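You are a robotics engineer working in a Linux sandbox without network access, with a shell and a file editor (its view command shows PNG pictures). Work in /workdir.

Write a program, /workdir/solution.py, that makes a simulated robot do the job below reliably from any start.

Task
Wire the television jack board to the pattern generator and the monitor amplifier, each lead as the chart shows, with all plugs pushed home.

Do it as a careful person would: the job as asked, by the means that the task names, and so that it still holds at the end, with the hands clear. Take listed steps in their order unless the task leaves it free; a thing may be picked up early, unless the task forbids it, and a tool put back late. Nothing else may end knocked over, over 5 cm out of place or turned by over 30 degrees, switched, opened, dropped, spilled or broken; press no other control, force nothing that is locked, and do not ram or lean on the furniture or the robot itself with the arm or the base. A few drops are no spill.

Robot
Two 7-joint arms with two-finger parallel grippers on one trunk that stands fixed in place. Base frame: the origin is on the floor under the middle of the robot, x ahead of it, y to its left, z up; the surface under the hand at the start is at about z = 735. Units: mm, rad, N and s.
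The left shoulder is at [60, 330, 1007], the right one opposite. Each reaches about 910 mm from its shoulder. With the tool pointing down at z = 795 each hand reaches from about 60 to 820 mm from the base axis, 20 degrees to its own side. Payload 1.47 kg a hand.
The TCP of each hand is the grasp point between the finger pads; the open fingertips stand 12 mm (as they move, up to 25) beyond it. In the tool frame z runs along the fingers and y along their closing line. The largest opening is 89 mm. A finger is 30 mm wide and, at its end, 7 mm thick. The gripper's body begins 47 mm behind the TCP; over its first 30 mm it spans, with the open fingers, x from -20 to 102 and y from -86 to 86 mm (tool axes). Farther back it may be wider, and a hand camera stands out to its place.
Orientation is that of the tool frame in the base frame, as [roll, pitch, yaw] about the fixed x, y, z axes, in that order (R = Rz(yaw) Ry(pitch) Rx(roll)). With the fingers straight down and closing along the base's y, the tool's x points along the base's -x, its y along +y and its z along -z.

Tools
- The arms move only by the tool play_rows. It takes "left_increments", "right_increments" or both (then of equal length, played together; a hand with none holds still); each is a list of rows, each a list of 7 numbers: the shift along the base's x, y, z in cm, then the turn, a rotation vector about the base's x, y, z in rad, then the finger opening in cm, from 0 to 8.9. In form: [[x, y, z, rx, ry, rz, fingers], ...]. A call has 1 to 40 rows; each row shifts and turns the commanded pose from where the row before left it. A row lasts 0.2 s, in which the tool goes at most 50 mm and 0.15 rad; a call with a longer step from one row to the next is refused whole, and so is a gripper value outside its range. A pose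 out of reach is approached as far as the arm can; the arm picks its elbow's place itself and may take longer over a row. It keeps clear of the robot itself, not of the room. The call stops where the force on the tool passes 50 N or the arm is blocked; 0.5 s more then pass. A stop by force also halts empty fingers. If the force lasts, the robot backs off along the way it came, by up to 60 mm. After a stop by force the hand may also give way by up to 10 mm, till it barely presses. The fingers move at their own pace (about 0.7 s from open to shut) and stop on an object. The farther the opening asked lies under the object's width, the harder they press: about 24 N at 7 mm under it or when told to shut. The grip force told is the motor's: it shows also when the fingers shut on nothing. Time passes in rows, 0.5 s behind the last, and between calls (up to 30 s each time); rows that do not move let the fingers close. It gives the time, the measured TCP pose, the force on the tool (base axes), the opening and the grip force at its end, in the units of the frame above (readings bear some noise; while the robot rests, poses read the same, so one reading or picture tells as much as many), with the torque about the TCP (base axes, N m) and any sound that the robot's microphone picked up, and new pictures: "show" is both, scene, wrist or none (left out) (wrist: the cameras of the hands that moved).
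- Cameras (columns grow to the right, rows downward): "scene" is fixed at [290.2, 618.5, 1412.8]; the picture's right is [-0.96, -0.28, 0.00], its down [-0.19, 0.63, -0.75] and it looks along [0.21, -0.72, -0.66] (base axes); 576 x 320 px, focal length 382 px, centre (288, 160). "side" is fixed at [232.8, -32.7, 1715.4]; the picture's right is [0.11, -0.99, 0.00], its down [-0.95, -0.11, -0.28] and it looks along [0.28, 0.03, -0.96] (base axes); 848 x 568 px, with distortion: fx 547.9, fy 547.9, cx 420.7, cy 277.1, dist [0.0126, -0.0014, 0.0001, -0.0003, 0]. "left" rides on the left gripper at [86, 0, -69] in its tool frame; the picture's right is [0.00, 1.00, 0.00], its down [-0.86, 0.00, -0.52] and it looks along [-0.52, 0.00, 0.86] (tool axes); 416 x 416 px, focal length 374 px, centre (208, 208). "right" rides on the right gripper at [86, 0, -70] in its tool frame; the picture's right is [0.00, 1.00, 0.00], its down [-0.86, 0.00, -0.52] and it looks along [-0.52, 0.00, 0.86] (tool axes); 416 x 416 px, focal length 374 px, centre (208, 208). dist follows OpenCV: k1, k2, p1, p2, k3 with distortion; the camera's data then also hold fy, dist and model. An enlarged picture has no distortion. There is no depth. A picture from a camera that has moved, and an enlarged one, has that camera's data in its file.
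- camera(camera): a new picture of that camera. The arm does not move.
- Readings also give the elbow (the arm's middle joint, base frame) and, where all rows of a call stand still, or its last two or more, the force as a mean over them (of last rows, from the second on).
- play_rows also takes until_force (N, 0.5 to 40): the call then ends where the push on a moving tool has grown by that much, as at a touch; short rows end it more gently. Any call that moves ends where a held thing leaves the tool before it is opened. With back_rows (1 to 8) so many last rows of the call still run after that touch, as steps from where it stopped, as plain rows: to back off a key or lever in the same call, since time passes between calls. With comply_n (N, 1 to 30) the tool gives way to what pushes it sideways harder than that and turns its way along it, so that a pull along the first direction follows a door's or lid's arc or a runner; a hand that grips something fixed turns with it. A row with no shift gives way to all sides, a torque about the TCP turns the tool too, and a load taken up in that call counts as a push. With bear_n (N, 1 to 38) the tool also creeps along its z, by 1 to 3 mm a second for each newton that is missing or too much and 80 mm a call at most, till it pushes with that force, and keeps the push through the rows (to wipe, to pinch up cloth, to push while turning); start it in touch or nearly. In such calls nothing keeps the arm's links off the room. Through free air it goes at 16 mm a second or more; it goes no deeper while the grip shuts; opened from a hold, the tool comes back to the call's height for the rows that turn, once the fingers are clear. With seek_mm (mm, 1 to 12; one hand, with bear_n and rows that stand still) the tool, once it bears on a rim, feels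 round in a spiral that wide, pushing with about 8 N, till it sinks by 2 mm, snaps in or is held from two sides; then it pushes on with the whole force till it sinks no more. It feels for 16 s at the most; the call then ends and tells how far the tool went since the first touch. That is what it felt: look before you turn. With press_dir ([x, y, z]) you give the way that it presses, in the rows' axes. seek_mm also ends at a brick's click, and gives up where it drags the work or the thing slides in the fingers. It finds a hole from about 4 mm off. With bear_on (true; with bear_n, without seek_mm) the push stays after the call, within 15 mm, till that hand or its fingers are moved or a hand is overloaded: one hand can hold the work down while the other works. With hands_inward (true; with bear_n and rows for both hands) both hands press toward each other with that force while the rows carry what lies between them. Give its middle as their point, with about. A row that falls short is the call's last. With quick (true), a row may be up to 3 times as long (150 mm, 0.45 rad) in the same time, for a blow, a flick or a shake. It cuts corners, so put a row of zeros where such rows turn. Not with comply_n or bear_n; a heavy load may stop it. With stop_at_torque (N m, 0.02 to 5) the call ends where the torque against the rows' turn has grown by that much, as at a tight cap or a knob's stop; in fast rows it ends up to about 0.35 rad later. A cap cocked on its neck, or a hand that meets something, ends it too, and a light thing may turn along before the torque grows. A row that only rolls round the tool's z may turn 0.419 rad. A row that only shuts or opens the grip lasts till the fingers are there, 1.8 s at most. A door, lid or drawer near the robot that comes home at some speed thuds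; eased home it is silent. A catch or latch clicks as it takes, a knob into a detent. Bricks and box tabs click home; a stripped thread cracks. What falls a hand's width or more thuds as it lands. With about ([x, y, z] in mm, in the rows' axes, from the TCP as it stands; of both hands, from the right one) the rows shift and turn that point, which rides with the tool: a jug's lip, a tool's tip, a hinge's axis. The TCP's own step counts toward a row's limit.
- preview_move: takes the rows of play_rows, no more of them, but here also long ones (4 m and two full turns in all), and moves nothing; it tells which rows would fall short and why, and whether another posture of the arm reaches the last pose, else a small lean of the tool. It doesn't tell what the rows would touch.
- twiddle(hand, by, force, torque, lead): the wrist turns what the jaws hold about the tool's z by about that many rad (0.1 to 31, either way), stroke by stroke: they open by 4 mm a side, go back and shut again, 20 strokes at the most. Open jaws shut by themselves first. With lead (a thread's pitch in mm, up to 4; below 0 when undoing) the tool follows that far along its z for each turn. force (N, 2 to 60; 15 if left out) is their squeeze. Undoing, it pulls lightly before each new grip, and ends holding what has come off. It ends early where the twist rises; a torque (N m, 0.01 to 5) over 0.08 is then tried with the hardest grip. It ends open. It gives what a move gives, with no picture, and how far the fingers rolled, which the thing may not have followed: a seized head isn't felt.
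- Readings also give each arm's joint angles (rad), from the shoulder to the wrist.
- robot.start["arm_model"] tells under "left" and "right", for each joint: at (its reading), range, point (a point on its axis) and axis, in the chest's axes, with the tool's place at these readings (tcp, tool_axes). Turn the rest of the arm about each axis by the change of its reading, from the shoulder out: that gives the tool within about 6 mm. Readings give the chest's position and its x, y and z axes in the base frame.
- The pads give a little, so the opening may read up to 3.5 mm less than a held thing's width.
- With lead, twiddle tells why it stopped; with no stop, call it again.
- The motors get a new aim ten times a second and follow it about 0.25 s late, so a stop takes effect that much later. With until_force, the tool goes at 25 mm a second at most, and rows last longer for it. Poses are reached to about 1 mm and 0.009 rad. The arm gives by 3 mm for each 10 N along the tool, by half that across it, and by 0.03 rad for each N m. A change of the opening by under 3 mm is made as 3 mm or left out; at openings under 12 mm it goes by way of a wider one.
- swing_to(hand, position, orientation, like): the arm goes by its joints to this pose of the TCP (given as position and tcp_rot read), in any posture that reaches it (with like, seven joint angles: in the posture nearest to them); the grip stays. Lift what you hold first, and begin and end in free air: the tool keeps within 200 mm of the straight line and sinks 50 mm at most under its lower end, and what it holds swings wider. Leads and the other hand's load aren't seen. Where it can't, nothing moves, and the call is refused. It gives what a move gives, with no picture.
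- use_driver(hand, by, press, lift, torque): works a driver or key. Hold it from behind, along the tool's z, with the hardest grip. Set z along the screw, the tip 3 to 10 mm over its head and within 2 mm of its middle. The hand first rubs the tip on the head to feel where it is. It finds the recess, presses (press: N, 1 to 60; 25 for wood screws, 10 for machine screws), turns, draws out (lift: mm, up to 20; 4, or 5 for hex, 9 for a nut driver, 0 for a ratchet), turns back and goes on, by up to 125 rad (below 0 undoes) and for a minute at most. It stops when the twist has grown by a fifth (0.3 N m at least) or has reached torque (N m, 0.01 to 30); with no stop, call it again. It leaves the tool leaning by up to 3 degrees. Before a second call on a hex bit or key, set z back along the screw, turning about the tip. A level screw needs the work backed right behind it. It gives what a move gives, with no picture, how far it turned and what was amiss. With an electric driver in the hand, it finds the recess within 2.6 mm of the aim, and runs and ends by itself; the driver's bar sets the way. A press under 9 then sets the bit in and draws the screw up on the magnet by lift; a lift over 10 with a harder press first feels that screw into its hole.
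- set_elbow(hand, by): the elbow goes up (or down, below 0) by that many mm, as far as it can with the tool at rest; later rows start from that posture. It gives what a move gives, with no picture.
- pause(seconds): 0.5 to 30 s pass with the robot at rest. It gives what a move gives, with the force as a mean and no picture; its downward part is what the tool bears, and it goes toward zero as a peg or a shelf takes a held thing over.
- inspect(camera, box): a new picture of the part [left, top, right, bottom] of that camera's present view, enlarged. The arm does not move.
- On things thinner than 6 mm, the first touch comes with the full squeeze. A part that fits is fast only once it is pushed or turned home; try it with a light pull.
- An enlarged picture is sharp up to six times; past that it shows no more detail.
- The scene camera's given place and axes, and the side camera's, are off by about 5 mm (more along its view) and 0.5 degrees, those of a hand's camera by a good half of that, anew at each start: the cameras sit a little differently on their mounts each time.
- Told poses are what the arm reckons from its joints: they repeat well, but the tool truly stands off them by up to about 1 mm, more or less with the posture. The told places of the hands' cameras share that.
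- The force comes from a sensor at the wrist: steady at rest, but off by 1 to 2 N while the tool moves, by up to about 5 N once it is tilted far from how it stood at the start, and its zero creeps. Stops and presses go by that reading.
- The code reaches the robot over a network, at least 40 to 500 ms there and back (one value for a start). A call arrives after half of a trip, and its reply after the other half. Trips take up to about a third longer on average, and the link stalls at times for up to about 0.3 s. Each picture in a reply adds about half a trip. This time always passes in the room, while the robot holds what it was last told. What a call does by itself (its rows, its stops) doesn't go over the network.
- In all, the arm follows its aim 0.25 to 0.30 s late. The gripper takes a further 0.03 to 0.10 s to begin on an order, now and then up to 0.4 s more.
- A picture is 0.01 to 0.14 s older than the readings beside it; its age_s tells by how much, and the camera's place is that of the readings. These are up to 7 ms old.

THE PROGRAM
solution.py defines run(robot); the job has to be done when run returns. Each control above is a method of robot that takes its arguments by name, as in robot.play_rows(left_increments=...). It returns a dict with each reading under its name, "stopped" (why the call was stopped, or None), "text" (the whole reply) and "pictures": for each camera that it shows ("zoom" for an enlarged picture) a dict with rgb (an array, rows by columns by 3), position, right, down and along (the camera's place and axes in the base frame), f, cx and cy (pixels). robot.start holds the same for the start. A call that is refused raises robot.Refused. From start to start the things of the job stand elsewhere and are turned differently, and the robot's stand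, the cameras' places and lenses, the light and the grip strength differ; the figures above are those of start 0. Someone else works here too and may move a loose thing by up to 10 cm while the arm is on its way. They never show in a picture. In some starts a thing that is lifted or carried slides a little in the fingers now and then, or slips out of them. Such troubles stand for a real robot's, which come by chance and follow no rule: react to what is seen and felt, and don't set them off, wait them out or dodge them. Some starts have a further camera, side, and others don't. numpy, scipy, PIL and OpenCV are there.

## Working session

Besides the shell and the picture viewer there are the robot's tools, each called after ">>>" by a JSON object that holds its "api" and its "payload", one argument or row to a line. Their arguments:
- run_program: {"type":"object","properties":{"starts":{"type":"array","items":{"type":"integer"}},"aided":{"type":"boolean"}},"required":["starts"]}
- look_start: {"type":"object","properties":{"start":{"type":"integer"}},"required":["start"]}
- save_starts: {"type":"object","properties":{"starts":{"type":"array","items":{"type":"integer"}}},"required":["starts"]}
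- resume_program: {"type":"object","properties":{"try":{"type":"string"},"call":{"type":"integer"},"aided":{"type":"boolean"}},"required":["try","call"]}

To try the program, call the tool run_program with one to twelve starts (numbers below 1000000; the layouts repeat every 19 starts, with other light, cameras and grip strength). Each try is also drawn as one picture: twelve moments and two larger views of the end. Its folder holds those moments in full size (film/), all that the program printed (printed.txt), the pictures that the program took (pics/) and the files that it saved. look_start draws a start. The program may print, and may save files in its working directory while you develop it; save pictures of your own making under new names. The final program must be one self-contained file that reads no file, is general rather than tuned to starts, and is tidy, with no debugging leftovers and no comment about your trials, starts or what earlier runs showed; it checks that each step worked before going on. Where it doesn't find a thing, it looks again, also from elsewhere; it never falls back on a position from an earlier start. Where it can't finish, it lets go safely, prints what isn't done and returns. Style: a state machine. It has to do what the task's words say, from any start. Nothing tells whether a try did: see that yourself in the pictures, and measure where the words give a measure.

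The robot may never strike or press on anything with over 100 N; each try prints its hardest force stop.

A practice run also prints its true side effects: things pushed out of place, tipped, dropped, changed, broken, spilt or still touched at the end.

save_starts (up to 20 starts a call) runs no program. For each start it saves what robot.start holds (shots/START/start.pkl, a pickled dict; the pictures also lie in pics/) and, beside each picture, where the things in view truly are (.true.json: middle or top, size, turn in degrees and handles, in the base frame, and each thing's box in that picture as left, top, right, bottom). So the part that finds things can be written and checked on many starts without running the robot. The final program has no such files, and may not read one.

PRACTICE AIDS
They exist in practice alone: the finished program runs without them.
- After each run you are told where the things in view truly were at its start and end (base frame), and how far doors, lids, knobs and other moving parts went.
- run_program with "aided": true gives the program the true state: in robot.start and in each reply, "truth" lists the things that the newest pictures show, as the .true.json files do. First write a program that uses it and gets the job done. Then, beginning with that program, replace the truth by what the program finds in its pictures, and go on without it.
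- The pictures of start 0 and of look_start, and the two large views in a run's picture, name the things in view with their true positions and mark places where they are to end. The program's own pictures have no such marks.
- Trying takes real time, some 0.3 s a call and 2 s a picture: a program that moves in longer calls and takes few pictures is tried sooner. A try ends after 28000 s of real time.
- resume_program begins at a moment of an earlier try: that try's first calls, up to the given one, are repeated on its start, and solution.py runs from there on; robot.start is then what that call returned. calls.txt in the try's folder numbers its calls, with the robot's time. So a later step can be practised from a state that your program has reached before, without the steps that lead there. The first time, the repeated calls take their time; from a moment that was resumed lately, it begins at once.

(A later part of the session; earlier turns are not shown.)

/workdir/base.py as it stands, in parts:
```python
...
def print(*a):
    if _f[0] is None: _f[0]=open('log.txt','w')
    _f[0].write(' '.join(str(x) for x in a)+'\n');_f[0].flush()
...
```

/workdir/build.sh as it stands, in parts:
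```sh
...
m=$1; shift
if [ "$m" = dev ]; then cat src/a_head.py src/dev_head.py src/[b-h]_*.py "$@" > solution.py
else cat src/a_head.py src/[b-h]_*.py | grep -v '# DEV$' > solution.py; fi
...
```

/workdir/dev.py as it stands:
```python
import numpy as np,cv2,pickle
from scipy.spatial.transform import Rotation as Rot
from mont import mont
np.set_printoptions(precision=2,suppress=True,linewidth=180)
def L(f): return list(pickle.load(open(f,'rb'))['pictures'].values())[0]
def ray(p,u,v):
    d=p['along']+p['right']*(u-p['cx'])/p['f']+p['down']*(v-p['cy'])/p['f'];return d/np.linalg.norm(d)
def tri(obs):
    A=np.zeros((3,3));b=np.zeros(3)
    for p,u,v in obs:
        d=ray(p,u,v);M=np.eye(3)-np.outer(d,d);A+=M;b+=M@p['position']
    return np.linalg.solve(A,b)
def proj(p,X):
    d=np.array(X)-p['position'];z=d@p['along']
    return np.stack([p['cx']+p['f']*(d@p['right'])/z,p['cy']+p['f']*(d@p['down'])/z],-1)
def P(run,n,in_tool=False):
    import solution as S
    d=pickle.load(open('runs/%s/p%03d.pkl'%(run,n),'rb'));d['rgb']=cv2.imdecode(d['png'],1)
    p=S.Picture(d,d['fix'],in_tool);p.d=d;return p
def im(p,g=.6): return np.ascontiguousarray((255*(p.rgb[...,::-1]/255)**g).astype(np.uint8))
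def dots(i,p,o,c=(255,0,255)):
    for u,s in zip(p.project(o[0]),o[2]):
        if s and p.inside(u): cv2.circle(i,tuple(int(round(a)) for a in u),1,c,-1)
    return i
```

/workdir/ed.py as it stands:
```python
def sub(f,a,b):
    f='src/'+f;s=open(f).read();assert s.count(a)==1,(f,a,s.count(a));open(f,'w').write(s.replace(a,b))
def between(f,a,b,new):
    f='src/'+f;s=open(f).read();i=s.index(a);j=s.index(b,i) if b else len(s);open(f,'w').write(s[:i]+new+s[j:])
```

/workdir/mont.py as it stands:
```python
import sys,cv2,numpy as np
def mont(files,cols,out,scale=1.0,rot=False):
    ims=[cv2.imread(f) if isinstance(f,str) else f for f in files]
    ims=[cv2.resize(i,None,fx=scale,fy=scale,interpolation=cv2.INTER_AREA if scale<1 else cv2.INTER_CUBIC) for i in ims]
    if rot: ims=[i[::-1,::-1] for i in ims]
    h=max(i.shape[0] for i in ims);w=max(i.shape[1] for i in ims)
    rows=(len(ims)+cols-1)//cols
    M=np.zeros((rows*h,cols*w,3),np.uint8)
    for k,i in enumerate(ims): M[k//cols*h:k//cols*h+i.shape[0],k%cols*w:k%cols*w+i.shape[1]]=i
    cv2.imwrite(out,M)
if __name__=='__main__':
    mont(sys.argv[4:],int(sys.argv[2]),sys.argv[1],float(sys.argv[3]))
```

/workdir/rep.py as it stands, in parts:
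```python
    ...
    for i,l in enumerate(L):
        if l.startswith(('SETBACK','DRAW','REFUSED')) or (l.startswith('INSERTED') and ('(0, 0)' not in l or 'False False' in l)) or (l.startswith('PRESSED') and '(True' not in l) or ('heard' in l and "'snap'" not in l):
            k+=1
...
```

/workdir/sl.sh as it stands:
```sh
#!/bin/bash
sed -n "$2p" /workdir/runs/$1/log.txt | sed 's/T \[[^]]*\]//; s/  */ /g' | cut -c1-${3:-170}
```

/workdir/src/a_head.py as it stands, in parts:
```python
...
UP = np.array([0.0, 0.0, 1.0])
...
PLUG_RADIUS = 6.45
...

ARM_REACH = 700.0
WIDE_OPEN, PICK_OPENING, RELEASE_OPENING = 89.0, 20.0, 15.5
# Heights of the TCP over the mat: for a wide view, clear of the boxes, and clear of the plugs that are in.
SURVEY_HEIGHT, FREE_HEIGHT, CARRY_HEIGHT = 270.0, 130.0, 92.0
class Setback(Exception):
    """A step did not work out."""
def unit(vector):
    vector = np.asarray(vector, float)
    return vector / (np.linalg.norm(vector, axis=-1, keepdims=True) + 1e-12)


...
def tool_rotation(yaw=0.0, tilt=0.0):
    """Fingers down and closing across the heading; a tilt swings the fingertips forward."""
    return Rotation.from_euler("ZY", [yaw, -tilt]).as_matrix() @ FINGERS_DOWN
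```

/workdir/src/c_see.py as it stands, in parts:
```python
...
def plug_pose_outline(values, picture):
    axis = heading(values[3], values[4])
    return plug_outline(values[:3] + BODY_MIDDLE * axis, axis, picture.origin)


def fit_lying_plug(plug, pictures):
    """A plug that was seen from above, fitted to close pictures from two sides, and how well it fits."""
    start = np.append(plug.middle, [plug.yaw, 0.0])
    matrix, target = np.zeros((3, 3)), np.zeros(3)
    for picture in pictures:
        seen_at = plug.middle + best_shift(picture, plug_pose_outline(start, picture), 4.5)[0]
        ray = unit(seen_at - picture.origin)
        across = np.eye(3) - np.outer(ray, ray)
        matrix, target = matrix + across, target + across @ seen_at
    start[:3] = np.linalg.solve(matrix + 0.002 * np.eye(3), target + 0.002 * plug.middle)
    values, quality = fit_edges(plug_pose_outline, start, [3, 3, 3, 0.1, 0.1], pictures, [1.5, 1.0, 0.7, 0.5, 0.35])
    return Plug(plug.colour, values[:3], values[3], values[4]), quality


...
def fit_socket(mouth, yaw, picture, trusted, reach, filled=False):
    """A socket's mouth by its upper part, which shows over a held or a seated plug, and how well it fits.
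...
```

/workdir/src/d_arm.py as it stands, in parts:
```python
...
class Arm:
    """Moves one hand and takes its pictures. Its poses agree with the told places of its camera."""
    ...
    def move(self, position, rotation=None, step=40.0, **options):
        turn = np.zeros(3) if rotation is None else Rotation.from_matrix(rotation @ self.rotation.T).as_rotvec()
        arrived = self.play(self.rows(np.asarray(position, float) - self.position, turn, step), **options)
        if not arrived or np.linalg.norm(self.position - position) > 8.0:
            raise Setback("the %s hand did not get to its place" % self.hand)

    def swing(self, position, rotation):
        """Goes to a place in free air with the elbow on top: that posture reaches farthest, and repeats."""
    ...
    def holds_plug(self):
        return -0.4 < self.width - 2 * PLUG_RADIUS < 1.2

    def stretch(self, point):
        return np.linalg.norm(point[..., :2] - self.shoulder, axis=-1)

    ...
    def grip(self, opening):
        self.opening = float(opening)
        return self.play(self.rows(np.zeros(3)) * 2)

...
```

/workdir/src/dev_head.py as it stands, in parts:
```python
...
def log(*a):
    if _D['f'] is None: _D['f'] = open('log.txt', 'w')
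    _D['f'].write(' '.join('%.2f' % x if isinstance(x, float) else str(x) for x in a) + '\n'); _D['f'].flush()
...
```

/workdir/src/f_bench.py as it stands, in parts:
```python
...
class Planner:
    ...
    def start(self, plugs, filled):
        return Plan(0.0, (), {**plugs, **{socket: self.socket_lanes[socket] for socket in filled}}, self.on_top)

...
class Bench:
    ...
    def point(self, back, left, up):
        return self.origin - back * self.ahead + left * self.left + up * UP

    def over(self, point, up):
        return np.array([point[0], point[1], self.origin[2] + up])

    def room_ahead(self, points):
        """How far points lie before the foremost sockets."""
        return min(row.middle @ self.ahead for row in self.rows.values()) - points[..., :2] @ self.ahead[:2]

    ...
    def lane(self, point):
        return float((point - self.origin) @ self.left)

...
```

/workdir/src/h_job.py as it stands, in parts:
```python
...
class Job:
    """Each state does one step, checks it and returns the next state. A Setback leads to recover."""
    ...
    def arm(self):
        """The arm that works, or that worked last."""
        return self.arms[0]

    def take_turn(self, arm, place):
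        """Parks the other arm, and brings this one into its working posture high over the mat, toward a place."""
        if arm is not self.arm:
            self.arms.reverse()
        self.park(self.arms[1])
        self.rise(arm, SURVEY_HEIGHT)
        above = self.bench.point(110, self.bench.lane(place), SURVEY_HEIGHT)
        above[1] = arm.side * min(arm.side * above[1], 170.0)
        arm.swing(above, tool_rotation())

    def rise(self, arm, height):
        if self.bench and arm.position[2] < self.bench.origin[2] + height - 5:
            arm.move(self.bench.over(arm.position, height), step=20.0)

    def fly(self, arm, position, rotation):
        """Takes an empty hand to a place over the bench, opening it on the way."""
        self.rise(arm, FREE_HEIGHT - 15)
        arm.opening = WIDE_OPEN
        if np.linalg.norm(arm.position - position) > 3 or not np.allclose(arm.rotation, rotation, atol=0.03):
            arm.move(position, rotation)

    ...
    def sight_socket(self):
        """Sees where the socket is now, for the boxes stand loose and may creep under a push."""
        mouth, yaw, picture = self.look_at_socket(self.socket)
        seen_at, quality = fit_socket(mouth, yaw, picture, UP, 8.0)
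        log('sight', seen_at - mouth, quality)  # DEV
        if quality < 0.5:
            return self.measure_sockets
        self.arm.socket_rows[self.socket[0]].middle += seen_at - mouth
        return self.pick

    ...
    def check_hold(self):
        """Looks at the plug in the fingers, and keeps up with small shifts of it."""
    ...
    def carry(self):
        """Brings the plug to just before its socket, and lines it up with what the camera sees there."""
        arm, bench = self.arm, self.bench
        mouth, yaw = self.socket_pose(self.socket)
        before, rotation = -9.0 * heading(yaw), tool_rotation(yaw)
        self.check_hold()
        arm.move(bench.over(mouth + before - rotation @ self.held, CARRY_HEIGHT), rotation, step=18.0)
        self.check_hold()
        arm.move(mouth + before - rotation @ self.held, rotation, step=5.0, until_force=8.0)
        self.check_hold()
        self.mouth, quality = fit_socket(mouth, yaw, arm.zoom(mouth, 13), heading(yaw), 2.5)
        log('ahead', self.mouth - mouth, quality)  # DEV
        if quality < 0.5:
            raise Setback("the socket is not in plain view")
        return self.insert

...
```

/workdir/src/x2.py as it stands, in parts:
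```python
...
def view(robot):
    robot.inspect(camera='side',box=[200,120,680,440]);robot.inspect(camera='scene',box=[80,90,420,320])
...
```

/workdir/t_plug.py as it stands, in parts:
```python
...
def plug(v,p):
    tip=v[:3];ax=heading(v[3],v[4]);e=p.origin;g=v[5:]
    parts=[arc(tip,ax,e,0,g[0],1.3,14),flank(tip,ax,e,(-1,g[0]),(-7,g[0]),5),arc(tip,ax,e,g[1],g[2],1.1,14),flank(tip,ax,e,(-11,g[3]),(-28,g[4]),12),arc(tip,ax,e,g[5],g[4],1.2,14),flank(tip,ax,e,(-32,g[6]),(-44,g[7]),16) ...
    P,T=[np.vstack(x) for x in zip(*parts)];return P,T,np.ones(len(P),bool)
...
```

```bash
cd /workdir; python3 rep.py 013; grep -h -E "^chart|WIRING" runs/013*/log.txt | cut -c1-170 | head -20
```

```text
013_start10 grip 27.9 Fmax 19 picks 13 lay 1 draw 0 snap 12 pop 0 press 0 judge 7.3..7.6 q0.73 q lying 0.51 held 0.59 ahead 0.90 calib 0.89
013_start11 grip 27.9 Fmax 20 picks 13 lay 1 draw 0 snap 12 pop 0 press 0 judge 7.4..7.6 q0.75 q lying 0.73 held 0.75 ahead 0.89 calib 0.77
013_start12 grip 27.9 Fmax 20 picks 30 lay 2 draw 0 snap 4 pop 0 press 0 judge 7.4..7.5 q0.86 q lying 0.64 held 0.68 ahead 0.83 calib 0.79
     445 SETBACK the plug slipped out
     482 SETBACK the fingers did not close on the plug
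     514 SETBACK the fingers did not close on the plug
     545 SETBACK the fingers did not close on the plug
     577 SETBACK the fingers did not close on the plug
     608 SETBACK the fingers did not close on the plug
     639 SETBACK the fingers did not close on the plug
     670 SETBACK the fingers did not close on the plug
013_start13 grip 27.9 Fmax 21 picks 7 lay 2 draw 0 snap 5 pop 0 press 0 judge 7.3..7.4 q0.72 q lying 0.62 held 0.74 ahead 0.83 calib 0.92
     527 REFUSED swing it found no way there; nothing moved
     529 SETBACK the left hand did not get to its place
     540 REFUSED swing it found no way there; nothing moved
     542 SETBACK the left hand did not get to its place
     553 REFUSED swing it found no way there; nothing moved
     555 SETBACK the left hand did not get to its place
     566 REFUSED swing it found no way there; nothing moved
     568 SETBACK the left hand did not get to its place
013_start14 grip 27.8 Fmax 19 picks 14 lay 2 draw 0 snap 12 pop 0 press 0 judge 7.2..7.5 q0.69 q lying 0.62 held 0.55 ahead 0.76 calib 0.78
     495 SETBACK the right hand did not get to its place
     513 SETBACK the right hand did not get to its place
013_start15 grip 27.9 Fmax 20 picks 15 lay 3 draw 0 snap 12 pop 0 press 0 judge 7.3..7.5 q0.81 q lying 0.60 held 0.57 ahead 0.91 calib 0.97
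013_start16 grip 27.9 Fmax 20 picks 6 lay 2 draw 0 snap 4 pop 0 press 0 judge 7.2..7.5 q0.85 q lying 0.61 held 0.62 ahead 0.90 calib 0.95
     122 REFUSED swing it found no way there; nothing moved
     454 REFUSED swing it found no way there; nothing moved
     456 SETBACK the left hand did not get to its place
     467 REFUSED swing it found no way there; nothing moved
     469 SETBACK the left hand did not get to its place
     480 REFUSED swing it found no way there; nothing moved
     482 SETBACK the left hand did not get to its place
     493 REFUSED swing it found no way there; nothing moved
013_start17 grip 27.9 Fmax 22 picks 15 lay 3 draw 1 snap 12 pop 0 press 0 judge 7.2..7.5 q0.72 q lying 0.62 held 0.75 ahead 0.91 calib 0.76
     861 DRAW left [582.63  53.33 753.14] 0.28 65
013_start18 grip 27.9 Fmax 20 picks 13 lay 1 draw 0 snap 12 pop 0 press 0 judge 7.4..7.6 q0.74 q lying 0.72 held 0.76 ahead 0.94 calib 0.73
013_start9 grip 27.9 Fmax 20 picks 14 lay 2 draw 0 snap 12 pop 0 press 0 judge 7.2..7.5 q0.64 q lying 0.56 held 0.66 ahead 0.95 calib 0.89
chart 12 [0.7  0.8  0.81 0.85 0.94 0.92 0.84 0.92 0.89 0.77 0.89 0.88] [0.42 0.15 0.15 0.42 0.26 0.21 0.38 0.23 0.17 0.33 0.19 0.16] 1
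WIRING True [858.7482899161845, -106.11365979835277, 921.3001817650172] -0.00
chart 12 [0.64 0.83 0.8  0.88 0.93 0.91 0.86 0.92 0.89 0.77 0.88 0.85] [0.33 0.18 0.14 0.44 0.25 0.21 0.39 0.23 0.16 0.31 0.17 0.14] 1
WIRING True [859.2893775777097, -36.325755628778715, 921.4555051744145] -0.00
chart 12 [0.68 0.81 0.81 0.86 0.94 0.91 0.87 0.92 0.9  0.84 0.89 0.87] [0.41 0.17 0.15 0.41 0.26 0.21 0.39 0.23 0.17 0.42 0.19 0.14] 2
WIRING True [908.2845781678084, -85.8438481243888, 921.0379673472238] -0.00
chart 12 [0.66 0.8  0.8  0.87 0.93 0.91 0.8  0.91 0.89 0.75 0.89 0.86] [0.32 0.14 0.15 0.42 0.25 0.2  0.37 0.22 0.16 0.38 0.18 0.14] 2
WIRING True [908.1347481888113, -28.280864779013847, 921.6856824314174] 0.00
chart 12 [0.62 0.79 0.78 0.83 0.9  0.9  0.81 0.9  0.89 0.72 0.86 0.87] [0.32 0.18 0.14 0.4  0.25 0.19 0.37 0.23 0.17 0.4  0.17 0.14] 2
WIRING True [908.4267769463613, -124.34465030035366, 921.5215297450499] 0.00
chart 12 [0.7  0.78 0.79 0.83 0.92 0.9  0.84 0.91 0.89 0.76 0.87 0.87] [0.38 0.16 0.15 0.41 0.26 0.19 0.37 0.23 0.16 0.35 0.19 0.15] 2
WIRING True [959.4358587464641, 100.40777779539076, 921.2591841922527] -0.00
chart 12 [0.57 0.78 0.79 0.85 0.92 0.9  0.83 0.91 0.88 0.69 0.87 0.86] [0.27 0.15 0.15 0.4  0.26 0.19 0.38 0.23 0.16 0.33 0.17 0.14] 1
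WIRING True [958.6452111838241, -44.27552317741292, 921.643155994351] -0.00
chart 12 [0.64 0.82 0.76 0.86 0.93 0.92 0.82 0.9  0.89 0.75 0.88 0.86] [0.33 0.16 0.13 0.43 0.26 0.21 0.39 0.21 0.17 0.3  0.19 0.15] 2
WIRING True [955.7448569458447, 50.29631120543602, 921.1394912340968] 0.00
chart 12 [0.73 0.83 0.8  0.82 0.91 0.91 0.82 0.89 0.89 0.73 0.87 0.87] [0.44 0.17 0.15 0.38 0.27 0.21 0.35 0.22 0.16 0.39 0.18 0.15] 2
WIRING True [808.0843739271562, -50.92996161089549, 921.4280596366015] -0.00
chart 12 [0.65 0.75 0.77 0.81 0.92 0.89 0.8  0.89 0.89 0.72 0.85 0.83] [0.34 0.14 0.13 0.39 0.25 0.18 0.36 0.22 0.16 0.27 0.16 0.14] 2
WIRING True [907.5667248415853, 46.76177273684635, 921.0480814557203] -0.00
```

```bash
cd /workdir && for s in 12 13 16; do echo "--- $s"; grep -n -E "CHOSE|^spot|SETBACK|^touch|DRAW|INSERTED|^sight" runs/013_start$s/log.txt | sed 's/  */ /g' | cut -c1-140 | sed -n 17,42p; done
```

```text
--- 12
362:sight [-0.1 -0. 0. ] 1.00
374:touch 0.12
404:INSERTED ('AV IN', 'VIDEO') True True (0, 0) [ 7.4 -0.2 -0.27] [-0.6 -0.7 -0.4]
420:CHOSE white [ 573.76 -209.39 753.44] ('AV IN', 'L') [617.41 -19.52 746.99] ['right'] ['left', 'right']
426:sight [-0.38 0.01 0. ] 1.00
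437:touch 0.15
445:SETBACK the plug slipped out
460:CHOSE white [569.76 51.61 753.44] ('AV IN', 'L') [617.41 -19.52 746.99] ['right', 'left'] ['right', 'left']
466:sight [ 0.45 -0.09 0. ] 1.00
478:touch 0.00
482:SETBACK the fingers did not close on the plug
492:CHOSE white [568.76 51.61 753.44] ('AV IN', 'L') [617.41 -19.52 746.99] ['right', 'left'] ['right', 'left']
498:sight [-0.09 0.02 0. ] 1.00
510:touch 0.10
514:SETBACK the fingers did not close on the plug
524:CHOSE white [568.26 51.61 753.44] ('AV IN', 'L') [617.41 -19.52 746.99] ['right', 'left'] ['right', 'left']
530:sight [ 0.08 -0.11 0. ] 1.00
541:touch 0.00
545:SETBACK the fingers did not close on the plug
555:CHOSE white [568.26 51.61 753.44] ('AV IN', 'L') [617.41 -19.52 746.99] ['right', 'left'] ['right', 'left']
561:sight [0.12 0.33 0. ] 1.00
573:touch 0.30
577:SETBACK the fingers did not close on the plug
587:CHOSE white [567.76 52.11 753.44] ('AV IN', 'L') [617.41 -19.52 746.99] ['right', 'left'] ['right', 'left']
593:sight [-0.07 -0.31 0. ] 1.00
604:touch 0.30
--- 13
354:sight [ 0.4 -0.11 0. ] 1.00
366:touch 0.49
398:INSERTED ('AV IN', 'VIDEO') True True (0, 0) [ 7.02 -0.06 0.44] [-0.1 -0.1 -0.4]
414:CHOSE white [ 574. -210.79 753.47] ('AV IN', 'L') [617.49 -19.9 747.02] ['right'] ['left', 'right']
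420:sight [0.34 0.08 0. ] 1.00
431:touch 0.01
477:INSERTED ('AV IN', 'L') True True (0, 0) [6.28 0.55 1.07] [ 0.3 1.1 -1.5]
493:CHOSE white [ 575. -258.29 753.47] ('GENERATOR', 'L') [617.15 123.28 747.02] ['right'] ['left']
494:spot [ 508.26 -178.73 753.47]
507:touch -0.09
525:CHOSE white [ 513. -181.79 753.47] ('GENERATOR', 'L') [617.15 123.28 747.02] ['right', 'left'] ['left']
529:SETBACK the left hand did not get to its place
538:CHOSE white [ 513. -181.79 753.47] ('GENERATOR', 'L') [617.15 123.28 747.02] ['left', 'right'] ['left']
542:SETBACK the left hand did not get to its place
551:CHOSE white [ 513. -181.79 753.47] ('GENERATOR', 'L') [617.15 123.28 747.02] ['left', 'right'] ['left']
555:SETBACK the left hand did not get to its place
564:CHOSE white [ 513.5 -181.79 753.47] ('GENERATOR', 'L') [617.15 123.28 747.02] ['left', 'right'] ['left']
568:SETBACK the left hand did not get to its place
577:CHOSE white [ 513. -181.79 753.47] ('GENERATOR', 'L') [617.15 123.28 747.02] ['left', 'right'] ['left']
581:SETBACK the left hand did not get to its place
590:CHOSE white [ 513.5 -181.79 753.47] ('GENERATOR', 'L') [617.15 123.28 747.02] ['left', 'right'] ['left']
594:SETBACK the left hand did not get to its place
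603:CHOSE white [ 513.5 -181.79 753.47] ('GENERATOR', 'L') [617.15 123.28 747.02] ['left', 'right'] ['left']
607:SETBACK the left hand did not get to its place
616:CHOSE white [ 513.5 -181.79 753.47] ('GENERATOR', 'L') [617.15 123.28 747.02] ['left', 'right'] ['left']
620:SETBACK the left hand did not get to its place
--- 16
361:sight [0.49 0.2 0. ] 1.00
374:touch -0.54
402:INSERTED ('AV IN', 'VIDEO') True True (0, 0) [ 8.55 -0.09 -0.18] [-6. 0.9 2.2]
418:CHOSE white [ 623.41 -159.46 753.3 ] ('AV IN', 'L') [667.4 29.46 746.85] ['right'] ['left']
419:spot [ 558.13 -128.41 753.3 ]
434:touch -0.10
452:CHOSE white [ 561.91 -127.46 753.3 ] ('AV IN', 'L') [667.4 29.46 746.85] ['right', 'left'] ['left']
456:SETBACK the left hand did not get to its place
465:CHOSE white [ 560.91 -127.46 753.3 ] ('AV IN', 'L') [667.4 29.46 746.85] ['left', 'right'] ['left']
469:SETBACK the left hand did not get to its place
478:CHOSE white [ 561.41 -127.46 753.3 ] ('AV IN', 'L') [667.4 29.46 746.85] ['left', 'right'] ['left']
482:SETBACK the left hand did not get to its place
491:CHOSE white [ 561.41 -127.46 753.3 ] ('AV IN', 'L') [667.4 29.46 746.85] ['left', 'right'] ['left']
495:SETBACK the left hand did not get to its place
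504:CHOSE white [ 561.41 -127.46 753.3 ] ('AV IN', 'L') [667.4 29.46 746.85] ['left', 'right'] ['left']
508:SETBACK the left hand did not get to its place
517:CHOSE white [ 560.41 -126.46 753.3 ] ('AV IN', 'L') [667.4 29.46 746.85] ['left', 'right'] ['left']
521:SETBACK the left hand did not get to its place
530:CHOSE white [ 561.41 -126.46 753.3 ] ('AV IN', 'L') [667.4 29.46 746.85] ['left', 'right'] ['left']
534:SETBACK the left hand did not get to its place
543:CHOSE white [ 561.41 -127.46 753.3 ] ('AV IN', 'L') [667.4 29.46 746.85] ['left', 'right'] ['left']
547:SETBACK the left hand did not get to its place
556:CHOSE white [ 561.41 -127.46 753.3 ] ('AV IN', 'L') [667.4 29.46 746.85] ['left', 'right'] ['left']
560:SETBACK the left hand did not get to its place
569:CHOSE white [ 561.91 -127.46 753.3 ] ('AV IN', 'L') [667.4 29.46 746.85] ['left', 'right'] ['left']
573:SETBACK the left hand did not get to its place
```

```bash
cd /workdir && ./sl.sh 013_start13 515,530 220; echo; ./sl.sh 013_start16 117,124 200;  ./sl.sh 013_start16 447,457 220; echo; ./sl.sh 013_start14 486,516 200; echo; ./sl.sh 013_start12 437,447; ./sl.sh 013_start12 472,482
```

```text
r t=424.6 [ 503.4 -179.2 772.2] [ 0.1 -0.1 -0.3] F [ 0.7 0. -1.5] w 13.20 28.00 stopped in row 12 (right hand): the force on the tool changed by as much as was asked; the 
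r t=425.9 [ 503.4 -179.2 772.2] [ 0.5 -0.1 -0.3] F [ 0.6 0.1 -1.5] w 19.60 0.20 
== survey
r t=427.7 [ 503.4 -179.3 862.6] [ 0.5 -0.1 -0.3] F [ 0.7 0.4 -1.8] w 19.60 0.10 
r t=429.4 [ 452.3 -221. 1016. ] [ 0.1 -0.1 0.3] F [ 0.7 0.3 -1.9] w 88.80 0.10 
 pic 104
l t=433.1 [ 450.7 80. 1017.4] [ 0.2 0.1 -0. ] F [0.2 0.2 0.3] w 88.40 0.00 
 pic 105
loose white 513 -181 6 1.00 | red 575 221 0 0.99 | red 575 177 0 0.99 | green 574 -147 6 0.98 | grey 572 -46 -18 0.93 | blue 574 -318 0 1.00 | blue 575 -362 0 1.00
== choose
CHOSE white [ 513. -181.79 753.47] ('GENERATOR', 'L') [617.15 123.28 747.02] ['right', 'left'] ['left']
r t=436.2 [ 329.8 -429.9 1019.2] [0.1 0.1 0.2] F [ 0.6 0. -1.7] w 88.80 0.10 
REFUSED swing it found no way there; nothing moved
l t=438.7 [ 518.7 -160.8 1015.8] [ 0.2 -0. -0. ] F [ 0.1 0.4 -0.1] w 88.40 0.10 
SETBACK the left hand did not get to its place
== recover

 pic 47
loose yellow 623 164 0 0.95 | yellow 623 120 0 0.95 | white 624 -201 0 1.00 | white 624 -157 0 1.00 | red 623 227 0 0.99 | red 623 271 0 0.99 | green 623 -94 0 0.98 | green 623 -50 0 0.98 | grey 621 1
== choose
CHOSE green [623.91 -50.46 753.3 ] ('AV OUT', 'VIDEO') [667.55 -41.72 746.85] ['left', 'right'] ['right']
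l t=98.4 [ 330.1 430.1 1020.3] [ 0.2 0.2 -0.2] F [-0.1 -0.1 0.4] w 88.80 0.10 
REFUSED swing it found no way there; nothing moved
r t=100.8 [ 574. -50.4 1018.2] [ 0.1 -0.4 0.2] F [0. 0.1 0. ] w 88.80 0.10 
== sight_socket
 pic 94
l t=359.3 [ 502.1 128.1 1016.5] [0.1 0.2 0. ] F [-0.1 -0.2 0.3] w 88.80 0.00 
 pic 95
loose white 561 -127 -6 1.00 | white 624 -203 -6 1.00 | red 625 227 0 0.99 | red 624 271 0 0.98 | green 626 -94 6 0.96 | grey 614 5 0 0.97 | blue 625 -311 0 0.99 | blue 626 -267 0 0.99
== choose
CHOSE white [ 561.91 -127.46 753.3 ] ('AV IN', 'L') [667.4 29.46 746.85] ['right', 'left'] ['left']
r t=363.3 [ 330.9 -429.3 1020.5] [0.1 0.3 0.1] F [-0.1 -0.4 0.6] w 88.40 0.10 
REFUSED swing it found no way there; nothing moved
l t=365.7 [ 569.4 -110.3 1016.8] [-0.2 -0.2 0. ] F [ 0. -0.1 0.3] w 88.80 0.00 
SETBACK the left hand did not get to its place
== recover

CHOSE white [ 575.94 -307.83 753.22] ('GENERATOR', 'L') [617.07 72.64 746.77] ['right'] ['right', 'left']
l t=508.4 [ 331. 428.2 1019.7] [ 0.1 -0. 0. ] F [0.2 0. 0.4] w 88.90 0.00 
swing right 510.10 [ 524.25 -169.64 1016.98] [0.126, 0.044, 0.211, 1.847, -0.01, 1.251, -2.801] None
== sight_socket
r t=513.5 [608.6 73.9 862.9] [ 0.3 -0.1 -0.1] F [-0.2 -0.1 -0.2] w 88.90 0.00 
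 pic 106
sight [-6.85 7.4 0. ] 0.27
== measure_sockets
r t=517.1 [607.7 73.7 999.2] [ 0.3 -0.1 -0.1] F [-0.2 0.1 -0.6] w 88.90 0.00 
SETBACK the right hand did not get to its place
== recover
== survey
r t=521.2 [ 453.1 -269.6 1016.5] [ 0.2 -0. 0.2] F [ 0.4 -0.3 0.1] w 88.90 0.10 
 pic 107
l t=525.9 [ 451.5 31.3 1017.2] [ 0.1 -0. -0. ] F [0.2 0.1 0.6] w 88.90 0.00 
 pic 108
loose white 575 -307 -42 1.00 | red 574 127 0 1.00 | red 574 171 0 0.99 | green 574 -198 0 0.97 | grey 568 -95 -6 0.82 | blue 574 -367 0 1.00 | blue 575 -411 0 1.00
== choose
CHOSE white [ 575.94 -307.83 753.22] ('GENERATOR', 'L') [617.07 72.64 746.77] ['right'] ['right', 'left']
l t=531.5 [ 330.7 428.7 1019.5] [ 0.1 -0. 0. ] F [ 0.5 -0.3 0.6] w 88.90 0.00 
swing right 533.90 [ 524.15 -170.64 1017.28] [0.3, 0.042, 0.031, 1.845, -0.005, 1.253, -2.808] None
== sight_socket
r t=537.3 [609.2 74.3 862.9] [ 0.1 -0.1 0.3] F [ 0.2 0.1 -0.1] w 88.90 0.10 
 pic 109
sight [-7.27 7.78 0. ] 0.33
== measure_sockets
r t=540.6 [ 608.3 73.5 1001. ] [ 0.1 -0.2 0.3] F [-0.2 -0.1 -0.4] w 88.90 0.00 
SETBACK the right hand did not get to its place
== recover
== survey
r t=544.0 [ 451.3 -269.5 1015.8] [ 0.1 -0.1 0.3] F [-0.4 0.1 -0.4] w 88.90 0.00 

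touch 0.15
r t=421.5 [ 568.4 -209.4 772.8] [-0.2 0.1 0.1] F [0.1 0.4 0. ] w 19.50 0.10 
r t=422.9 [ 568.4 -209.4 772.7] [-0.2 0.1 -0.1] F [0.2 0.4 0.2] w 13.30 28.20 
r t=424.7 [ 567.7 -210. 838.9] [-0.2 0.1 0.1] F [ 0.2 0.4 -0.4] w 13.30 28.00 
== carry
 pic 99
held [-23.75 -0. 19.48] -> [-23.46 0.03 19.61] 0.67 0.87
r t=428.3 [602. -19.5 839. ] [-0.2 0.1 -0.1] F [ 0.5 0.3 -0.1] w 12.50 28.20 
SETBACK the plug slipped out
== recover
== lay_down
turn [6.109, -0.524] [0.483, 0.639, 0.281, 1.431, -0.187, 1.101, -2.557]
lying [567.6 50.98 753.02] [-2.16 -0.63 -0.42] 11.34 -4.25 0.82
r t=461.3 [562.1 50.3 866.6] [11.5 -0.3 0.1] F [0.4 0.6 0. ] w 19.50 0.10 
r t=463.5 [563. 50.8 791.1] [10.9 0.2 -0.2] F [0.3 0.5 0.2] w 19.50 0.10 
r t=464.6 [562.7 49.5 790.3] [11.5 -0.2 0.1] F [0.5 0.2 0.1] w 19.50 0.10 
r t=467.8 [563. 49.6 771.7] [11.5 -0.2 -0.1] F [0.2 0.2 0.5] w 19.50 0.10 stopped in row 12 (right hand): the force on the tool changed by as much as was asked; the 
touch 0.00
r t=468.9 [562.6 49.7 772.8] [11.5 -0.2 0.1] F [ 0.3 0.2 -0.1] w 19.50 0.00 
r t=470.4 [562.4 50.2 772.9] [11.6 -0.2 0.3] F [0.1 0.7 0.2] w 12.50 27.70 
r t=471.8 [562.5 50.2 772.9] [11.6 -0.2 0.3] F [ 0.3 0.5 -0.1] w 14.80 0.00 
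SETBACK the fingers did not close on the plug
```

```bash
cd /workdir && for s in 15 17; do grep -n -E "CHOSE|^spot|SETBACK|DRAW" runs/013_start$s/log.txt | sed 's/  */ /g' | cut -c1-140; echo; done; grep -h ^sight runs/013*/log.txt | awk '{print $NF}' | sort -n | head -8 | paste -s; python3 - <<'E'
from dev import *
import glob
def last(r,k): return int(sorted(glob.glob('runs/%s/p*.pkl'%r))[-k][-7:-4])
mont([im(P('013_start14',106)),im(P('013_start15',last('013_start15',1))),im(P('013_start15',last('013_start15',2)))],3,'v/a.png',1.0,True)
E
```

```text
120:CHOSE green [623.43 -3.5 753.35] ('AV OUT', 'VIDEO') [667.96 7.58 746.9 ] ['right', 'left'] ['right', 'left']
187:CHOSE grey [622.43 61.5 753.35] ('AV OUT', 'L') [667.87 -20.42 746.9 ] ['left', 'right'] ['right']
250:CHOSE yellow [625.93 213.5 753.35] ('GENERATOR', 'VIDEO') [668.75 253.72 746.9 ] ['left'] ['left']
314:CHOSE grey [620.93 107. 753.35] None [668.1 50.85 746.9 ] ['left'] []
315:spot [618.51 53.24 753.35]
347:CHOSE yellow [627.43 168.5 753.35] ('AV IN', 'VIDEO') [668.28 106.71 746.9 ] ['left'] ['left']
412:CHOSE white [ 622.93 -110.5 753.35] ('AV IN', 'L') [668.19 78.71 746.9 ] ['right'] ['left']
413:spot [594.06 -86.69 753.35]
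443:CHOSE white [593.43 -85. 753.35] ('AV IN', 'L') [668.19 78.71 746.9 ] ['right', 'left'] ['left']
510:CHOSE white [ 622.93 -156. 753.35] ('GENERATOR', 'L') [668.65 221.72 746.9 ] ['right'] ['left']
511:spot [594.06 -86.69 753.35]
541:CHOSE white [593.43 -87.5 753.35] ('GENERATOR', 'L') [668.65 221.72 746.9 ] ['right', 'left'] ['left']
605:CHOSE green [624.43 -48.5 753.35] ('MONITOR', 'VIDEO') [ 667.31 -195.7 746.9 ] ['left', 'right'] ['right']
664:CHOSE blue [ 623.43 -218.5 753.35] ('MONITOR', 'R') [ 667.41 -163.7 746.9 ] ['right'] ['right']
727:CHOSE blue [ 624.43 -262.5 753.35] ('AV OUT', 'R') [667.78 -48.42 746.9 ] ['right'] ['right']
792:CHOSE red [627.43 276.5 753.35] ('GENERATOR', 'R') [668.54 189.72 746.9 ] ['left'] ['left']
859:CHOSE grey [623.93 61. 753.35] ('MONITOR', 'L') [ 667.51 -131.7 746.9 ] ['right'] ['right']
928:CHOSE red [627.43 321.5 753.35] ('AV IN', 'R') [668.1 50.71 746.9 ] ['left'] ['left']

122:CHOSE green [620.85 1.31 753.14] ('AV OUT', 'VIDEO') [665.02 12.48 746.69] ['right', 'left'] ['right', 'left']
185:CHOSE grey [619.35 67.31 753.14] ('AV OUT', 'L') [665.1 -15.52 746.69] ['left', 'right'] ['left', 'right']
246:CHOSE yellow [621.35 219.31 753.14] ('GENERATOR', 'VIDEO') [664.25 260.03 746.69] ['left'] ['left']
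313:CHOSE grey [619.35 112.81 753.14] None [664.88 56.95 746.69] ['left'] []
314:spot [615.28 58.57 753.14]
344:CHOSE yellow [621.35 174.31 753.14] ('AV IN', 'VIDEO') [664.71 112.97 746.69] ['left'] ['left']
409:CHOSE white [ 621.85 -105.69 753.14] ('AV IN', 'L') [664.79 84.97 746.69] ['right'] ['left']
410:spot [555.68 -73.61 753.14]
440:CHOSE white [557.85 -73.19 753.14] ('AV IN', 'L') [664.79 84.97 746.69] ['right', 'left'] ['left']
505:CHOSE white [ 611.35 -146.19 753.14] ('GENERATOR', 'L') [664.35 228.03 746.69] ['right'] ['left']
506:spot [603.71 -81.46 753.14]
537:CHOSE white [603.35 -80.69 753.14] ('GENERATOR', 'L') [664.35 228.03 746.69] ['right', 'left'] ['left']
602:CHOSE green [621.85 -42.19 753.14] ('MONITOR', 'VIDEO') [ 665.64 -190.57 746.69] ['left', 'right'] ['right']
663:CHOSE blue [ 622.35 -213.69 753.14] ('MONITOR', 'R') [ 665.55 -158.57 746.69] ['right'] ['right']
728:CHOSE blue [ 623.35 -257.69 753.14] ('AV OUT', 'R') [665.19 -43.52 746.69] ['right'] ['right']
792:CHOSE red [621.35 282.31 753.14] ('GENERATOR', 'R') [664.45 196.03 746.69] ['left'] ['left']
859:CHOSE grey [629.35 66.31 753.14] ('MONITOR', 'L') [ 665.45 -126.57 746.69] ['left', 'right'] ['right']
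861:DRAW left [582.63 53.33 753.14] 0.28 65
881:CHOSE grey [562.85 63.31 753.14] ('MONITOR', 'L') [ 665.45 -126.57 746.69] ['left', 'right'] ['right']
948:CHOSE red [621.35 327.31 753.14] ('AV IN', 'R') [664.88 56.97 746.69] ['left'] ['left']

0.27	0.33	0.91	0.93	0.94	0.95	0.95	0.96
```

View /workdir/v/a.png

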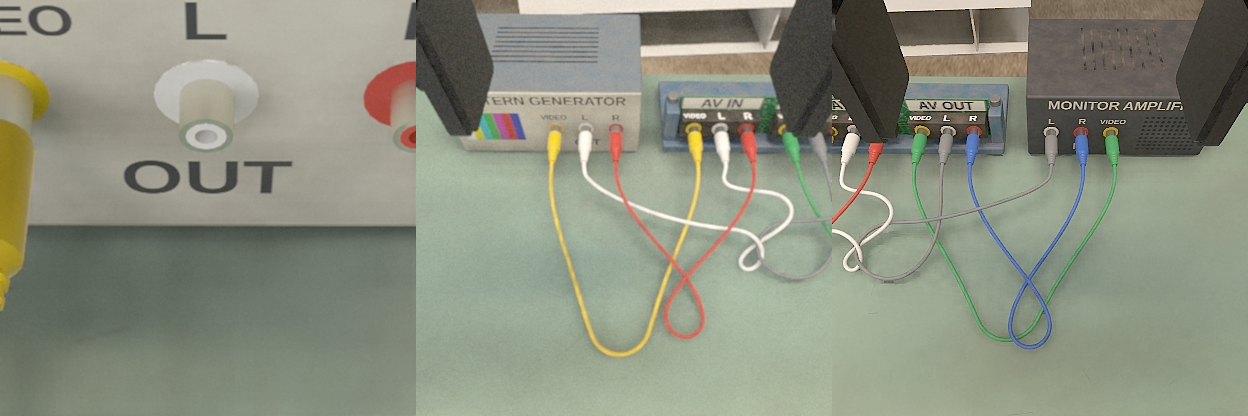

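```bash
cd /workdir && ls runs/013_start9/film | paste -s; python3 - <<'E'
from dev import *
import glob
V=[]
for d in sorted(glob.glob('runs/01[023]*')):
    f=sorted(glob.glob(d+'/film/*'))
    f=[x for x in f if cv2.imread(x).shape==cv2.imread(f[0]).shape]
    a,b=cv2.imread(f[0]),cv2.imread(f[11])
    V.append(np.dstack([a[...,1],a[...,1],b[...,1]]))
print(V[0].shape)
mont(V,5,'v/a.png',340/V[0].shape[1])
E
grep -h ^lying runs/01[023]*/log.txt | sed 's/.*\] \[//; s/\].*//' | awk '{if ($1*$1+$2*$2>12) print}' | head
```

```text
00_0s.png	01_41s.png	02_66s.png	03_102s.png	04_144s.png	05_180s.png	06_249s.png	07_308s.png	08_425s.png	09_587s.png	10_652s.png	11_752s.png
(400, 640, 3)
 2.33 -2.61 -1.5 
-4.3   1.37 -2.28
-4.39 -0.24  0.13
-3.47  0.17  0.36
-2.56  3.23 -0.88
 4.28 -3.21 -0.33
 2.83 -4.04 -0.83
 3.14 -3.97 -0.57
 3.92 -3.25 -0.36
-3.62  1.92 -0.22
```

View /workdir/v/a.png

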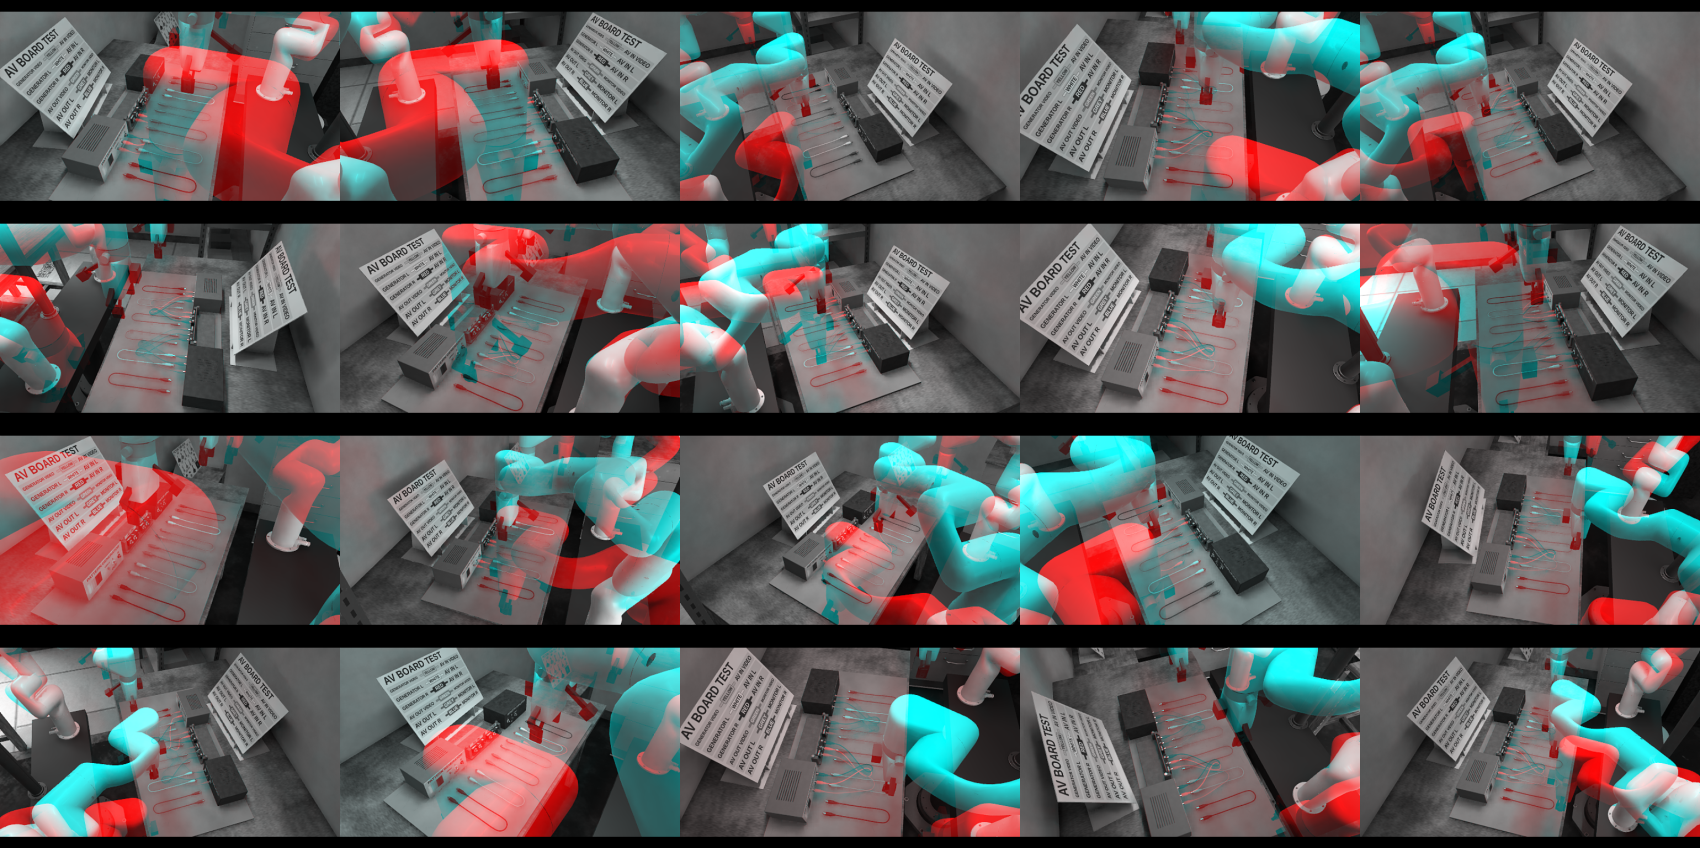

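```bash
cd /workdir && n=$(grep -n SETBACK runs/010_start0/log.txt | head -1 | cut -d: -f1); ./sl.sh 010_start0 $((n-9)),$n; python3 - <<'E'
import glob,re,numpy as np
num=lambda s:[float(x) for x in re.findall(r'-?\d+\.?\d*',s)]
for d in sorted(glob.glob('/workdir/runs/01[023]*')):
    k=0
    for i,l in enumerate(open(d+'/log.txt')):
        if l.startswith('== carry'):k=0
        if l.startswith('held'):
            v=num(l);dd=np.array(v[3:6])-v[:3]
            if np.linalg.norm(dd)>(1.6 if k==0 else .4) or abs(v[6])>2.5: print(d[-11:],i+1,k,dd.round(1),v[6:])
            k+=1
E
```

```text
r t=254.8 [ 517.7 -161.4 865.4] [ 0. -0.3 0.3] F [0.2 0.2 0. ] w 20.30 0.10 
r t=256.9 [ 517.4 -161.7 786.7] [ 0.1 -0. -0.3] F [0.1 0.4 0.3] w 20.30 0.00 
r t=257.8 [ 518. -160.8 787.6] [ 0. -0. -0.1] F [0.3 0.4 0.5] w 20.30 0.00 
r t=258.6 [ 518. -160.8 787.7] [ 0. -0. -0.1] F [0.4 0.3 0. ] w 20.30 0.10 
r t=259.6 [ 517.4 -162.4 786.7] [ 0. -0. -0.1] F [0.5 0.2 0. ] w 20.30 0.10 
r t=262.4 [ 517.5 -161.7 771. ] [ 0. 0. -0.1] F [-0.2 -0.2 1. ] w 20.30 0.20 stopped in row 11 (right hand): the force on the tool changed by as much as was asked; the 
r t=263.4 [ 517.5 -161.6 772. ] [ 0. -0. -0.1] F [ 0.3 -0.2 0.1] w 20.30 0.00 
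r t=264.7 [ 517.5 -161.5 772. ] [ 0. -0. -0.1] F [0.4 0. 0.6] w 13.30 23.90 
r t=266.4 [ 517.6 -161.9 838.1] [ 0. -0. -0.1] F [ 0. 0.2 -0.1] w 0.00 17.10 stopped in row 4 (right hand): the held thing left the tool; the commanded pose is now the 
SETBACK the right hand did not get to its place
/010_start0 198 1 [-0.5 -0.5 -0.3] [-0.85, 0.5]
/010_start0 201 2 [ 0.   0.5 -0.1] [2.82, 0.62]
/010_start0 505 0 [-0.1 -0.4 -0.2] [2.87, 0.75]
/010_start0 810 0 [-0.7 -0.1 -0.5] [2.53, 0.74]
/010_start3 978 0 [-1.4  0.8 -0.8] [0.44, 0.34]
/012_start4 508 1 [ 0.4 -0.2  0.2] [0.51, 0.53]
/012_start4 630 2 [ 0.1  0.  -0.1] [2.52, 0.87]
013_start14 220 2 [-0.5  0.  -0.4] [1.78, 0.83]
013_start15 277 1 [-0.6  0.  -0.4] [1.68, 0.57]
013_start15 280 2 [-0.3 -0.  -0.3] [2.79, 0.82]
013_start16 144 0 [-1.5  0.  -1. ] [2.04, 0.62]
```

```bash
cd /workdir && python3 - <<'E'
from ed import *
between('h_job.py','        self.rise(arm, SURVEY_HEIGHT)\n        above','    def rise','''        above = self.bench.point(110, self.bench.lane(place), SURVEY_HEIGHT)
        above[1] = arm.side * min(arm.side * above[1], 170.0)
        above[:2] = arm.shoulder + unit(above[:2] - arm.shoulder) * min(arm.stretch(above), HIGH_REACH)
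        self.fly(arm, above, tool_rotation())
        arm.swing(above, tool_rotation())

''')
sub('a_head.py','ARM_REACH = 700.0\n','# How far the TCP gets from the shoulder, seen from above: near the mat, and at the height of a wide view.\nARM_REACH, HIGH_REACH = 700.0, 600.0\n')
sub('d_arm.py','return -0.4 < self.width - 2 * PLUG_RADIUS < 1.2','return abs(self.width - 2 * PLUG_RADIUS) < 1.2')
sub('h_job.py','''        seen_at, quality = fit_socket(mouth, yaw, picture, UP, 8.0)
''','''        seen_at, quality = max((fit_socket(mouth, yaw, picture, UP, reach) for reach in (1.5, 4.0, 12.0)),
                               key=lambda fit: fit[1])
''')
sub('c_see.py','plug_pose_outline(start, picture), 4.5)','plug_pose_outline(start, picture), 6.0)')
sub('h_job.py','''        arm.move(bench.over(mouth + before - rotation @ self.held, CARRY_HEIGHT), rotation, step=18.0)
        self.check_hold()
''','''        hover = bench.over(mouth + before - rotation @ self.held, CARRY_HEIGHT)
        arm.move(hover - 40 * bench.ahead, rotation, step=18.0)
        arm.move(hover, rotation, step=14.0)
        self.check_hold()
''')
E
cat > src/x4.py <<'E'

# drop injection
import random as _r
_move = Arm.move
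_J = {}
def _mv(self, position, rotation=None, step=40.0, **o):
    import inspect
    who = inspect.stack()[1].function
    j = _J['job']
    if who == 'carry' and _J['n'] < 4 and len(j.bench.filled) >= 3 + 2 * _J['n'] and _J['r'].random() < 0.3:
        f = _J['r'].random(); _J['n'] += 1
        _move(self, self.position + f * (position - self.position), rotation, step)
        log('DROP', j.plug.colour, j.socket, self.position, j.bench.room_ahead(self.position))
        self.grip(17); self.grip(0)
        raise Setback('dropped')
    return _move(self, position, rotation, step, **o)
Arm.move = _mv
def run(robot):
    _J.update(job=Job(robot), n=0, r=_r.Random(int(np.asarray(robot.start['pictures']['left']['rgb']).sum())))
    _J['job'].MOST_SETBACKS = 14
    _J['job'].run()
E
sed -i "s/l.startswith(('SETBACK','DRAW','REFUSED'))/l.startswith(('SETBACK','DRAW','REFUSED','DROP'))/; s/k<9/k<int((sys.argv+[9])[2])/" rep.py
./build.sh dev src/x4.py
```

```text
(no output)
```

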